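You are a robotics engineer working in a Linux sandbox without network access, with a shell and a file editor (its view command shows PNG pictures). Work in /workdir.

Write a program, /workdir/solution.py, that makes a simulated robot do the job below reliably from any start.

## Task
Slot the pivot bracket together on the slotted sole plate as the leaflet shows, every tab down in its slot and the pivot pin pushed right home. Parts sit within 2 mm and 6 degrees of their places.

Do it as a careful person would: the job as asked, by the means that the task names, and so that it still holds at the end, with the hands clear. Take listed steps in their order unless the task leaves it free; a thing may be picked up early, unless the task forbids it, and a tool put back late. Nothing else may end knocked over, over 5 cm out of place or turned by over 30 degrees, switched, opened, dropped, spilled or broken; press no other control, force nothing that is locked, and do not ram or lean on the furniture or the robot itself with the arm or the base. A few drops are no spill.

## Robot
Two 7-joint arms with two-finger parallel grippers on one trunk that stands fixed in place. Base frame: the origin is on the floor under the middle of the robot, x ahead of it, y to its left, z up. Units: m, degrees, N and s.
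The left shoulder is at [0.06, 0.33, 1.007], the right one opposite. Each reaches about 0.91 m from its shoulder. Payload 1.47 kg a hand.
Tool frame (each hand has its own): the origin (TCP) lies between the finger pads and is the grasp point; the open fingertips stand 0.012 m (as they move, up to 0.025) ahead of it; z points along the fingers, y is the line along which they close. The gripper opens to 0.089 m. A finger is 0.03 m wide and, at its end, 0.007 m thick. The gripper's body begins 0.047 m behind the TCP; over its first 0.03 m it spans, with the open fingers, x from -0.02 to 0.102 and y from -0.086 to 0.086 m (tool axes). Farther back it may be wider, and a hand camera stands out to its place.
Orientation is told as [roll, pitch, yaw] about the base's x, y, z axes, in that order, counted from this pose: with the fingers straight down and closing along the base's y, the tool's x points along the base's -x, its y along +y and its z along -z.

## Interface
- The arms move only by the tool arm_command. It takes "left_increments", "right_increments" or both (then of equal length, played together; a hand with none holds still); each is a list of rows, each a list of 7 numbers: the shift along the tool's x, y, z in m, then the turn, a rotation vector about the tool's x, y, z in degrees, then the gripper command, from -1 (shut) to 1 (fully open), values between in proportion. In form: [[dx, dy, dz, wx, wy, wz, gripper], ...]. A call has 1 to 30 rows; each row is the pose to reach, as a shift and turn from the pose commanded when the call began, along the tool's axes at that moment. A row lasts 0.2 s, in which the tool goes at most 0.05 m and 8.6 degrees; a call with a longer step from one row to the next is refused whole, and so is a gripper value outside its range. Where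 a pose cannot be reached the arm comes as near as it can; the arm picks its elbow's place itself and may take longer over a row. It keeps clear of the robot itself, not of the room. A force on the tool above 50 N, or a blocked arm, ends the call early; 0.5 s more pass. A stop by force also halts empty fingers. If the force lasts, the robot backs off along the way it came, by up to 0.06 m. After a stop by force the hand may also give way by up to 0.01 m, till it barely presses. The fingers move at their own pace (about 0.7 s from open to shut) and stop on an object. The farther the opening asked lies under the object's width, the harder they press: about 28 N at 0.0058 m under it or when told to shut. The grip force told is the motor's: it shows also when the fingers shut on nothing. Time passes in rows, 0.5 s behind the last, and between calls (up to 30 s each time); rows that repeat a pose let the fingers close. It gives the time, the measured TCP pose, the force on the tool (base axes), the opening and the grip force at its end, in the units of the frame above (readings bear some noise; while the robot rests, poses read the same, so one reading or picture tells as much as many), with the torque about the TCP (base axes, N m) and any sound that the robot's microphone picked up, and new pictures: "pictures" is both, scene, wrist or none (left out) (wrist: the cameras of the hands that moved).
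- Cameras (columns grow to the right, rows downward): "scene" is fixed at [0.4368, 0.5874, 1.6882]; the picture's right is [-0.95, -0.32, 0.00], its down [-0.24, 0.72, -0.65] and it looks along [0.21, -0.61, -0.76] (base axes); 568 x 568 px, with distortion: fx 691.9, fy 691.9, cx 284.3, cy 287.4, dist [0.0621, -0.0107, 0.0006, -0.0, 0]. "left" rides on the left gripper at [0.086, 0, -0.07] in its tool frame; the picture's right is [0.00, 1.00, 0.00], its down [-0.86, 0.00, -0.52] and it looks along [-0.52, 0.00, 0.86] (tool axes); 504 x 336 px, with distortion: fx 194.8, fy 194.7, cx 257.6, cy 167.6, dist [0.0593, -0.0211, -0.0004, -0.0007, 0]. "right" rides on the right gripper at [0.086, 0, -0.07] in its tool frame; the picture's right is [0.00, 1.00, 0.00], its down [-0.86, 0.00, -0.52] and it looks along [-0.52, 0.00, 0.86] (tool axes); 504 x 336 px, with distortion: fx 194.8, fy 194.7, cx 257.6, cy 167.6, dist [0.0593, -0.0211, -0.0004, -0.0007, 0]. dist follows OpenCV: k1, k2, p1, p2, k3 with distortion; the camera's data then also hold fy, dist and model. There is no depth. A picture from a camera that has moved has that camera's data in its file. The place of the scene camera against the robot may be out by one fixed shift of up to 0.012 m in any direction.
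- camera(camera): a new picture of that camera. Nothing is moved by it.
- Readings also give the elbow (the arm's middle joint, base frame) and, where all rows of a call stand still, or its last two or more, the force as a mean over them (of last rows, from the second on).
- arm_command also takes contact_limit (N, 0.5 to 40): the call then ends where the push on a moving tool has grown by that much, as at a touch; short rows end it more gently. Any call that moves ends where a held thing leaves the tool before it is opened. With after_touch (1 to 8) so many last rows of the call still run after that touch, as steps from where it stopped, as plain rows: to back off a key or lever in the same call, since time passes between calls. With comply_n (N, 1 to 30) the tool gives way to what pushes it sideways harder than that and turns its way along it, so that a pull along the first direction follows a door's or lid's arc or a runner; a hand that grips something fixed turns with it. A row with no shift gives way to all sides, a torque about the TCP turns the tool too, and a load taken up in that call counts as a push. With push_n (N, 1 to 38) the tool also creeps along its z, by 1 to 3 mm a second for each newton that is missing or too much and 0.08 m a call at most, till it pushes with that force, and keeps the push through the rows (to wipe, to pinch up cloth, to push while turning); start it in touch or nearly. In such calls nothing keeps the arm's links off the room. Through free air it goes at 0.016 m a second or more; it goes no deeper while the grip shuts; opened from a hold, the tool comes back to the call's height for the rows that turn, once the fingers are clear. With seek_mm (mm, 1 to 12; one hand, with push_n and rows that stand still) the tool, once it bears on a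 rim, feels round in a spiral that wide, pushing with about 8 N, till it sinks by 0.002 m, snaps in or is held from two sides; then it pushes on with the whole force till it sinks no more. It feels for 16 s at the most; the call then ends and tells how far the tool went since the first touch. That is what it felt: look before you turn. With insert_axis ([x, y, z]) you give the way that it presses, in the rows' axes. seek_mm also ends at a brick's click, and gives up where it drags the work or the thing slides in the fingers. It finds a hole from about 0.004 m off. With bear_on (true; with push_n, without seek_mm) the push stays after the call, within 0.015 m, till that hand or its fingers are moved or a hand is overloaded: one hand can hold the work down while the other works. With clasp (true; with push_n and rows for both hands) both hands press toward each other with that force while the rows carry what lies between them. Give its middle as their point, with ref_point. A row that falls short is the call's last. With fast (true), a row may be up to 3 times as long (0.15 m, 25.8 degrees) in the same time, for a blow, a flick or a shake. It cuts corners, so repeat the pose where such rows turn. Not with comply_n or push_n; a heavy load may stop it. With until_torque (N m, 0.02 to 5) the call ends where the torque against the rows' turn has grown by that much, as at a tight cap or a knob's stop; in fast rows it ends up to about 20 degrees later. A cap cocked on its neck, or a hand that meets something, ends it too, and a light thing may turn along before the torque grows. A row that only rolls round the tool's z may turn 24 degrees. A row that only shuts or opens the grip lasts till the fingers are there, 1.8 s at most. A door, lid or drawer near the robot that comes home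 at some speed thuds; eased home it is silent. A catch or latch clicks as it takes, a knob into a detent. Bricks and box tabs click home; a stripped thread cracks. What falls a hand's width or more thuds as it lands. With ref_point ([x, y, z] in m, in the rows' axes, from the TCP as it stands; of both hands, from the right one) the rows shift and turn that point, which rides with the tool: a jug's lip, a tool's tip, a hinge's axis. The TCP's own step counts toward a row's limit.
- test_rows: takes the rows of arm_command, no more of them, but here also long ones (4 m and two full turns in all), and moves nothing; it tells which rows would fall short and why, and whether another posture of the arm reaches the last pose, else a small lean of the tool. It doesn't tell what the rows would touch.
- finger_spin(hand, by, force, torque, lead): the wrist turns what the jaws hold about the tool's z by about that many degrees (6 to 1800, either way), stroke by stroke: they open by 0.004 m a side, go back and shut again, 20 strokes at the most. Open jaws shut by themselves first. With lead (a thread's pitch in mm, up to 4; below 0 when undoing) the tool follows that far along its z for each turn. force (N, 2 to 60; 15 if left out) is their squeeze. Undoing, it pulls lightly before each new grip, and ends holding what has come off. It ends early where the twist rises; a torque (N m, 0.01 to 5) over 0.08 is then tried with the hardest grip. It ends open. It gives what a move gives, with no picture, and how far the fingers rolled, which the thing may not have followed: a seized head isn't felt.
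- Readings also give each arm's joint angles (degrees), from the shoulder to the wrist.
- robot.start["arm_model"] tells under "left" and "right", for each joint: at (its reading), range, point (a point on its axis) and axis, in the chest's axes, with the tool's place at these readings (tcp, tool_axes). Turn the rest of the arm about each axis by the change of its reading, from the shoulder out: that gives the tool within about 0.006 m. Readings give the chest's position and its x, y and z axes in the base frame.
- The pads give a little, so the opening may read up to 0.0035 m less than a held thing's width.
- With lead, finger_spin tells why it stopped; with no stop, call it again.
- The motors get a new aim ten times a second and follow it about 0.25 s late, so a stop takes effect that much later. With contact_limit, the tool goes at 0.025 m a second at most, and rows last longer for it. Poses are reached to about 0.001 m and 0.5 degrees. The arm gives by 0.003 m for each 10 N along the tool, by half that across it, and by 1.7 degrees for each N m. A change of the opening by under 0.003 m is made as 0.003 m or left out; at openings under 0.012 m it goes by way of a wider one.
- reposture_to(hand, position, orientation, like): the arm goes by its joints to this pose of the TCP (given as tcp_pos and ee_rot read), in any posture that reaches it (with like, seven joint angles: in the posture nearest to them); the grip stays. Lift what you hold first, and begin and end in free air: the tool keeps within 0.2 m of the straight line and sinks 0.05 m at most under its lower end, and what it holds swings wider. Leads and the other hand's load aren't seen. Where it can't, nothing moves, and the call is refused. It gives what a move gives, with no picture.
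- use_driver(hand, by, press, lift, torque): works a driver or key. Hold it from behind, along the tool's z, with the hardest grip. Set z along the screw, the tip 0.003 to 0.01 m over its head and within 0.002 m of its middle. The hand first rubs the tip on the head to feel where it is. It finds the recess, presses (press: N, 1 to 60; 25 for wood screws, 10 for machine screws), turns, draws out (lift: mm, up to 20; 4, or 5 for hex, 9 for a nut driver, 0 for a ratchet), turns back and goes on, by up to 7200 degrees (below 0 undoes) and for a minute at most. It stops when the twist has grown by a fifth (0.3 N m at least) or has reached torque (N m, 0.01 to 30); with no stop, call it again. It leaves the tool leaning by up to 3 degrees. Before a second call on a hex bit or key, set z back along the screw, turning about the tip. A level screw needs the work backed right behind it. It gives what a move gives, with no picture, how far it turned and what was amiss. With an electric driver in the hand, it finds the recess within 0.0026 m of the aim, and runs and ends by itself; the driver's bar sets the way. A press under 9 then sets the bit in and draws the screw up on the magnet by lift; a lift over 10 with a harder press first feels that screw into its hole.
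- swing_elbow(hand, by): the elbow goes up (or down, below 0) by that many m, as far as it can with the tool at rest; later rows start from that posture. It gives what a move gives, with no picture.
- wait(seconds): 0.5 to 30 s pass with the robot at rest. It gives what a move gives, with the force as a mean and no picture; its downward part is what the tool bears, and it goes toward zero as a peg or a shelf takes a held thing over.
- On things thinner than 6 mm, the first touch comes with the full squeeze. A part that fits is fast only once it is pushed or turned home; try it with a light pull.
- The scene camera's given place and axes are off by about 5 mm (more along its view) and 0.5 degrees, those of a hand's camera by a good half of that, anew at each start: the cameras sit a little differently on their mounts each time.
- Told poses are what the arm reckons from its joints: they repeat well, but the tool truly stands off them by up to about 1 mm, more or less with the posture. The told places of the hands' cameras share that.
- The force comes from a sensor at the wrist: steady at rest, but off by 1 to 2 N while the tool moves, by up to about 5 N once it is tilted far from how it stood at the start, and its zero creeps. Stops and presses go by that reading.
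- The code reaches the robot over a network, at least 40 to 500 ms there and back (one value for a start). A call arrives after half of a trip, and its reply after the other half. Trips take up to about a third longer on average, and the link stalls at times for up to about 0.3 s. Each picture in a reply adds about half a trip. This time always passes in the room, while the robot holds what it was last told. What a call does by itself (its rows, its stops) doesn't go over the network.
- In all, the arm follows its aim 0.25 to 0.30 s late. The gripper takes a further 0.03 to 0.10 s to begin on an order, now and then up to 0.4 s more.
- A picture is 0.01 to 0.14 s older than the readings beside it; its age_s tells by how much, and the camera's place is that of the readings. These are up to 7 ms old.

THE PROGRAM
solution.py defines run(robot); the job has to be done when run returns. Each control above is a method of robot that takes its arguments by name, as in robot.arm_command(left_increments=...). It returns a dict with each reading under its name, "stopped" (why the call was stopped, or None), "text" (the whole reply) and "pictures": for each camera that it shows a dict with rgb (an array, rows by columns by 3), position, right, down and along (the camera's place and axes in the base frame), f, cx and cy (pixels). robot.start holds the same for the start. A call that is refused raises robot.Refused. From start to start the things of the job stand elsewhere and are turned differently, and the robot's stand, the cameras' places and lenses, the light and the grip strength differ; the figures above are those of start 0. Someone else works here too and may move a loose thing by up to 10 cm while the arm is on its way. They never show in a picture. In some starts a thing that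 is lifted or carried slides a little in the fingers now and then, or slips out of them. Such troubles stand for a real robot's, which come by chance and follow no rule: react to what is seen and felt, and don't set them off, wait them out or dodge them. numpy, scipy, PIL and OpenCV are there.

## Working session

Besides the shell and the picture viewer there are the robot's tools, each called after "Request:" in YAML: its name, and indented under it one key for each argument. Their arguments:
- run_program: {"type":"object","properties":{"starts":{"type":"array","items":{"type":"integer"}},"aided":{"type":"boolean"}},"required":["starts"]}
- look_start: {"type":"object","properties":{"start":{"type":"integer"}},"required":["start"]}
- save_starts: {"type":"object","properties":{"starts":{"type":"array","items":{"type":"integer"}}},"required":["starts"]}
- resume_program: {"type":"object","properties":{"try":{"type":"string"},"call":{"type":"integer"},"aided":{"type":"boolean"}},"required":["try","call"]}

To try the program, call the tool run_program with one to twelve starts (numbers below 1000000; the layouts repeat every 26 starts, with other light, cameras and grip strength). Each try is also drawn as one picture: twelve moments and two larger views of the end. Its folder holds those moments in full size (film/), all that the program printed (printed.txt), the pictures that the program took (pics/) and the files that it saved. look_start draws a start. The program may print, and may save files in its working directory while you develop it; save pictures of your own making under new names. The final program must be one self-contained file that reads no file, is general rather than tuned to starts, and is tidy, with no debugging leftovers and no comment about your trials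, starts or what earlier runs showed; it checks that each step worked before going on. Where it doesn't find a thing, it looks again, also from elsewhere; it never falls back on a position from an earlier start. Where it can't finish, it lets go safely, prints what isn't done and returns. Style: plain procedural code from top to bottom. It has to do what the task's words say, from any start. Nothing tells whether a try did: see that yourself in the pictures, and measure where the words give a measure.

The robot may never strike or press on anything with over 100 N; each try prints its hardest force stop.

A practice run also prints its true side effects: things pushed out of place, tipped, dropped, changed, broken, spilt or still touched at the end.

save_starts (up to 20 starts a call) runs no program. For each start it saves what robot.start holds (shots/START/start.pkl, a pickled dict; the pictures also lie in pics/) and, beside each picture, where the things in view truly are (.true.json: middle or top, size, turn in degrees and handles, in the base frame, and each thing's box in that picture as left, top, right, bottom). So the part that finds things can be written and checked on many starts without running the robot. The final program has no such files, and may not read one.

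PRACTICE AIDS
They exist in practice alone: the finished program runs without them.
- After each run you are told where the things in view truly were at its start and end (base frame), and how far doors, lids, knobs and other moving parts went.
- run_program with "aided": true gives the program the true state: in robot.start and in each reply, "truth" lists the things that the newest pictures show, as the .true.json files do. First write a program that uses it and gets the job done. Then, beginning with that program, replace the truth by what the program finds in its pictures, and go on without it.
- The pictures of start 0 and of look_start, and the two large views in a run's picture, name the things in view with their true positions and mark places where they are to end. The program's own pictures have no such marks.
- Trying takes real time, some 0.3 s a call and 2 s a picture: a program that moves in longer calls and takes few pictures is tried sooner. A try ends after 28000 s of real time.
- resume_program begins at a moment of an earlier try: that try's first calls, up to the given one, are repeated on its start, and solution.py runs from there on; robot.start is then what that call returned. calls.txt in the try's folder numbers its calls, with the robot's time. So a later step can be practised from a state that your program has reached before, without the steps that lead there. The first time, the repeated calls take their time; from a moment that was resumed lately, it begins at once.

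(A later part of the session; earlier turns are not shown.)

```bash
cd /workdir && sed -n 208,242p runs/041_start143/log.txt | cut -c1-200; ls runs | grep 122; grep -n -B12 -A6 "thud" runs/036_start122/log.txt | head -60 | cut -c1-200
```

```text
   == long rib left [0.71  0.195 0.751] lean 0 w 0.005 cost 1.3 to [ 0.621 -0.015  0.746]
       347.1 l n4 [0.712 0.052 0.95 ] e[0.2 1.  0.3] a0.2 F[-0.6, -0.1, 0.0] T[-0.03, -0.11, 0.03] w35.6 q7 27 el0.24 s0.578 q6 49 pred 51 0.24  
       354.0 l n17 [0.71  0.195 0.84 ] e[-0.1 -0.3 -1.3] a0.6 F[0.0, -0.1, -0.1] T[0.01, -0.02, 0.02] w88.3 q7 -73 el0.30 s0.593 q6 64 pred 63 0.28  
      look #35 left
   part fit long rib 0.78 227 [-0.07 -0.02 -0.63 -0.   -0.    0.07]
       356.5 l n2 [0.71  0.194 0.839] e[0.  0.3 0.5] a0.1 F[0.2, 0.0, 0.3] T[-0.01, 0.01, 0.02] w16.7 q7 -73 el0.30 s0.595 q6 64 pred 63 0.28  
       357.7 l n1 [0.71  0.195 0.825] e[0.2 0.  0.7] a0.3 F[0.1, 0.1, -0.1] T[-0.01, -0.01, 0.01] w16.7 q7 -74 el0.30 s0.591 q6 61 pred 61 0.28  
       360.0 l n2 [0.71  0.195 0.79 ] e[ 0.3  0.  -0.7] a0.3 F[-0.1, -0.2, 0.1] T[0.01, -0.03, 0.02] w16.7 q7 -73 el0.30 s0.588 q6 57 pred 57 0.28 {'contact_limit': 6} 
       361.5 l n2 [0.71  0.195 0.79 ] e[0.  0.2 0.2] a0.4 F[0.2, -0.1, 0.0] T[-0.09, 0.02, 0.02] w4.9 q7 -73 el0.30 s0.588 q6 57 pred 57 0.28  
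   carry heights [7, 7] goal -11 via [0.635 0.017]
       364.2 l n4 [0.71  0.195 0.823] e[-0.6 -0.5  0.2] a0.2 F[-0.3, -0.2, -2.7] T[0.01, -0.07, 0.03] w4.9 q7 -73 el0.30 s0.591 q6 61 pred 60 0.28  
       367.7 l n13 [0.635 0.017 0.823] e[0.4 0.1 0. ] a0.4 F[0.3, -0.1, -2.6] T[-0.01, 0.03, 0.02] w4.9 q7 -68 el0.24 s0.581 q6 60 pred 59 0.21  
       368.8 l n1 [0.635 0.017 0.823] e[0.5 0.5 0.3] a0.3 F[0.0, 0.1, -2.4] T[-0.03, -0.01, 0.02] w4.9 q7 -69 el0.24 s0.581 q6 60 pred 59 0.21  
       370.3 l n3 [ 0.621 -0.014  0.823] e[-0.4 -0.7  0.3] a0.4 F[0.1, 0.1, -2.4] T[-0.03, 0.0, 0.02] w4.9 q7 -67 el0.23 s0.586 q6 60 pred 60 0.20  
       371.7 l n2 [ 0.621 -0.014  0.805] e[-0.5  0.6 -0.8] a0.3 F[-0.1, 0.3, -2.5] T[-0.04, -0.02, 0.03] w4.9 q7 -68 el0.23 s0.584 q6 58 pred 58 0.20  
      look #36 left
   held fit long rib 0.89 123 [-0.69  0.07  0.19  0.08  0.04 -0.18]
   sole fit 0.75 423 [-0.03 -0.12  0.23  0.08  0.1  -0.  ]
      feel 0 [-0.3 -0.5 19.2  0.2 -0.2 -0. ] [0. 0. 0.] [0. 0. 0.]
      feel 0 [-0.5 -0.2 16.1  0.1  0.  -0. ] [0.2 0.2 0. ] [-0.01  0.02 -0.  ]
      feel 0 [-0.3 -0.  13.2  0.1  0.  -0. ] [0.5 0.4 0.1] [-0.06  0.08 -0.  ]
      feel 0 [-0.2  0.3 10.3  0.1  0.  -0. ] [ 0.3 -0.   0. ] [0.01 0.05 0.  ]
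      feel 0 [-0.2  0.2  7.3  0.1  0.  -0. ] [0.5 0.  0.1] [0.01 0.08 0.  ]
      feel 0 [-0.1  0.1  4.7 -0.4 -0.2 -0. ] [0.5 0.3 0.1] [-0.02  0.09 -0.  ]
      feel 0 [ 1.1 -1.1  1.8 -0.2  0.4 -0.3] [ 1.  -0.1  0.1] [-0.01  0.18 -0.7 ]
         >> heard thud
      feel 0 [ 0.5  0.   0.3  0.1  0.1 -0.5] [2.8 0.5 1.5] [-0.03  0.14  0.08]
      feel 1 [ 0.4  0.3  0.1 -0.1  0.2 -0.1] [ 2.2 -1.8  2.5] [ 0.02  0.19 -0.05]
      feel 2 [ 0.5  0.3  0.1  0.1  0.2 -0.1] [ 1.9 -1.4  4.3] [ 0.06  0.39 -0.02]
   in long rib left 0 [ 0.55 -0.06 -0.1   0.2   0.3  -0.23]
       384.8 l n2 [ 0.621 -0.015  0.785] e[-0.4 -1.  -0.2] a0.1 F[-0.3, 0.1, -0.3] T[-0.03, -0.07, 0.02] w16.7 q7 -67 el0.22 s0.582 q6 56 pred 55 0.20  
       386.4 l n4 [ 0.62  -0.016  0.829] e[-0.1  0.9 -0.3] a0.1 F[-0.3, -0.2, -0.6] T[0.02, -0.06, 0.02] w16.7 q7 -68 el0.23 s0.586 q6 61 pred 60 0.20  
      look #37 left
   seat fit long rib 0.81 273 [-0.04 -0.8  -0.04 -0.21  0.1  -0.1 ] [np.float64(0.82), np.float64(0.0), None, np.float64(0.0)]
       391.6 l n15 [0.592 0.01  0.871] e[ 0.6 -0.2  0.4] a0.2 F[-0.2, 0.0, 0.1] T[-0.03, -0.06, 0.02] w88.8 q7 1 el0.25 s0.470 q6 27 pred 26 0.25  
037_start122grep: runs/036_start122/log.txt: No such file or directory
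```

```bash
cd /workdir && for d in runs/03[3-9]* runs/041*; do n=$(grep -c "heard thud" $d/log.txt 2>/dev/null); [ "$n" != "0" ] && [ -n "$n" ] && echo $d $n $(grep -B1 "heard thud" $d/log.txt | grep -c feel); done 2>/dev/null; grep -h ">> heard" runs/*/log.txt | sort | uniq -c
```

```text
runs/035_start23 1 0
runs/036_start109 2 0
runs/037_start119 1 0
runs/037_start122 2 2
runs/037_start130 1 0
runs/041_start143 1 1
      6          >> heard thud
      5          >> heard thud, thud
      3          >> heard thud, thud, thud
      6          >> heard thud, thud, thud, thud
```

```bash
cd /workdir && grep -n -B12 -A6 "thud" runs/037_start122/log.txt | head -60 | cut -c1-200
```

```text
279-       544.1 l n13 [ 0.622 -0.016  0.835] e[ 0.9 -0.4 -0.4] a0.4 F[0.2, -0.9, -1.8] T[0.11, 0.03, -0.01] w4.8 q7 -53 el0.22 s0.588 q6 61 pred 61 0.20  
280-       545.8 l n3 [ 0.622 -0.016  0.805] e[ 0.3 -0.1  0.9] a0.4 F[0.5, -1.1, -1.5] T[0.13, 0.06, -0.01] w4.8 q7 -53 el0.22 s0.585 q6 59 pred 58 0.20  
281-      look #55 left
282-   held fit long rib 0.88 133 [-0.47 -0.72 -0.18  0.2  -0.03 -0.12]
283-   sole fit 0.79 391 [0.69 0.34 0.78 0.04 0.1  0.1 ]
284-      feel 0 [ 0.8 -0.3 20.9 -0.3  0.  -0.3] [0. 0. 0.] [0. 0. 0.]
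285-      feel 0 [-0.5 -0.1 17.  -0.4  0.1 -0.3] [ 0.  -0.3 -0.5] [ 0.05  0.02 -0.  ]
286-      feel 0 [ 0.6 -0.9 13.4  0.3  0.   0.1] [-0.2 -0.7 -0.2] [ 0.12 -0.03  0.01]
287-      feel 0 [-0.2  0.6 10.1  0.3 -0.1  0.2] [-0.5 -0.4 -0.4] [ 0.08 -0.07  0.01]
288-      feel 0 [ 0.4  0.2  6.6 -0.1 -0.3  0.2] [-0.3 -0.8 -0.1] [ 0.12 -0.04  0.  ]
289-      feel 0 [ 0.3  0.3  5.1 -0.3  0.  -0.3] [ 0.3 -0.3  2.6] [ 0.11  0.05 -0.01]
290-      feel 0 [-1.7  0.7  1.9  0.1  0.2  0.2] [ 4.6  5.6 -2.2] [ 0.27 -0.12  0.17]
291:         >> heard thud
292-      feel 0 [-0.8  1.7  0.1 -0.   0.8  0.1] [-1.4  0.7  3.1] [0.08 0.21 0.09]
293:         >> heard thud, thud, thud
294-      feel 1 [-0.4  1.6 -0.1 -0.1  0.9  0.1] [-3.1 -0.1  3.9] [0.1  0.23 0.1 ]
295-      feel 2 [-0.3  1.6 -0.1  0.1  0.5 -0. ] [-0.6  0.3  3.9] [0.08 0.42 0.26]
296-      feel 3 [-0.3  1.7 -0.1  0.1  0.5 -0. ] [-0.4 -0.5  5.9] [0.1  0.4  0.24]
297-   in long rib left 0 [-0.35  1.75 -0.2   0.1   0.5   0.09]
298-       561.0 l n2 [ 0.624 -0.015  0.784] e[-0.5  0.  -0.4] a0.1 F[0.0, -0.8, 0.6] T[0.09, 0.0, -0.01] w16.8 q7 -52 el0.22 s0.586 q6 56 pred 56 0.20  
299-       562.5 l n3 [ 0.623 -0.015  0.829] e[ 0.5 -0.   0.6] a0.1 F[-0.4, -0.9, 0.8] T[0.11, -0.05, -0.01] w16.8 q7 -53 el0.22 s0.589 q6 61 pred 61 0.20  
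```

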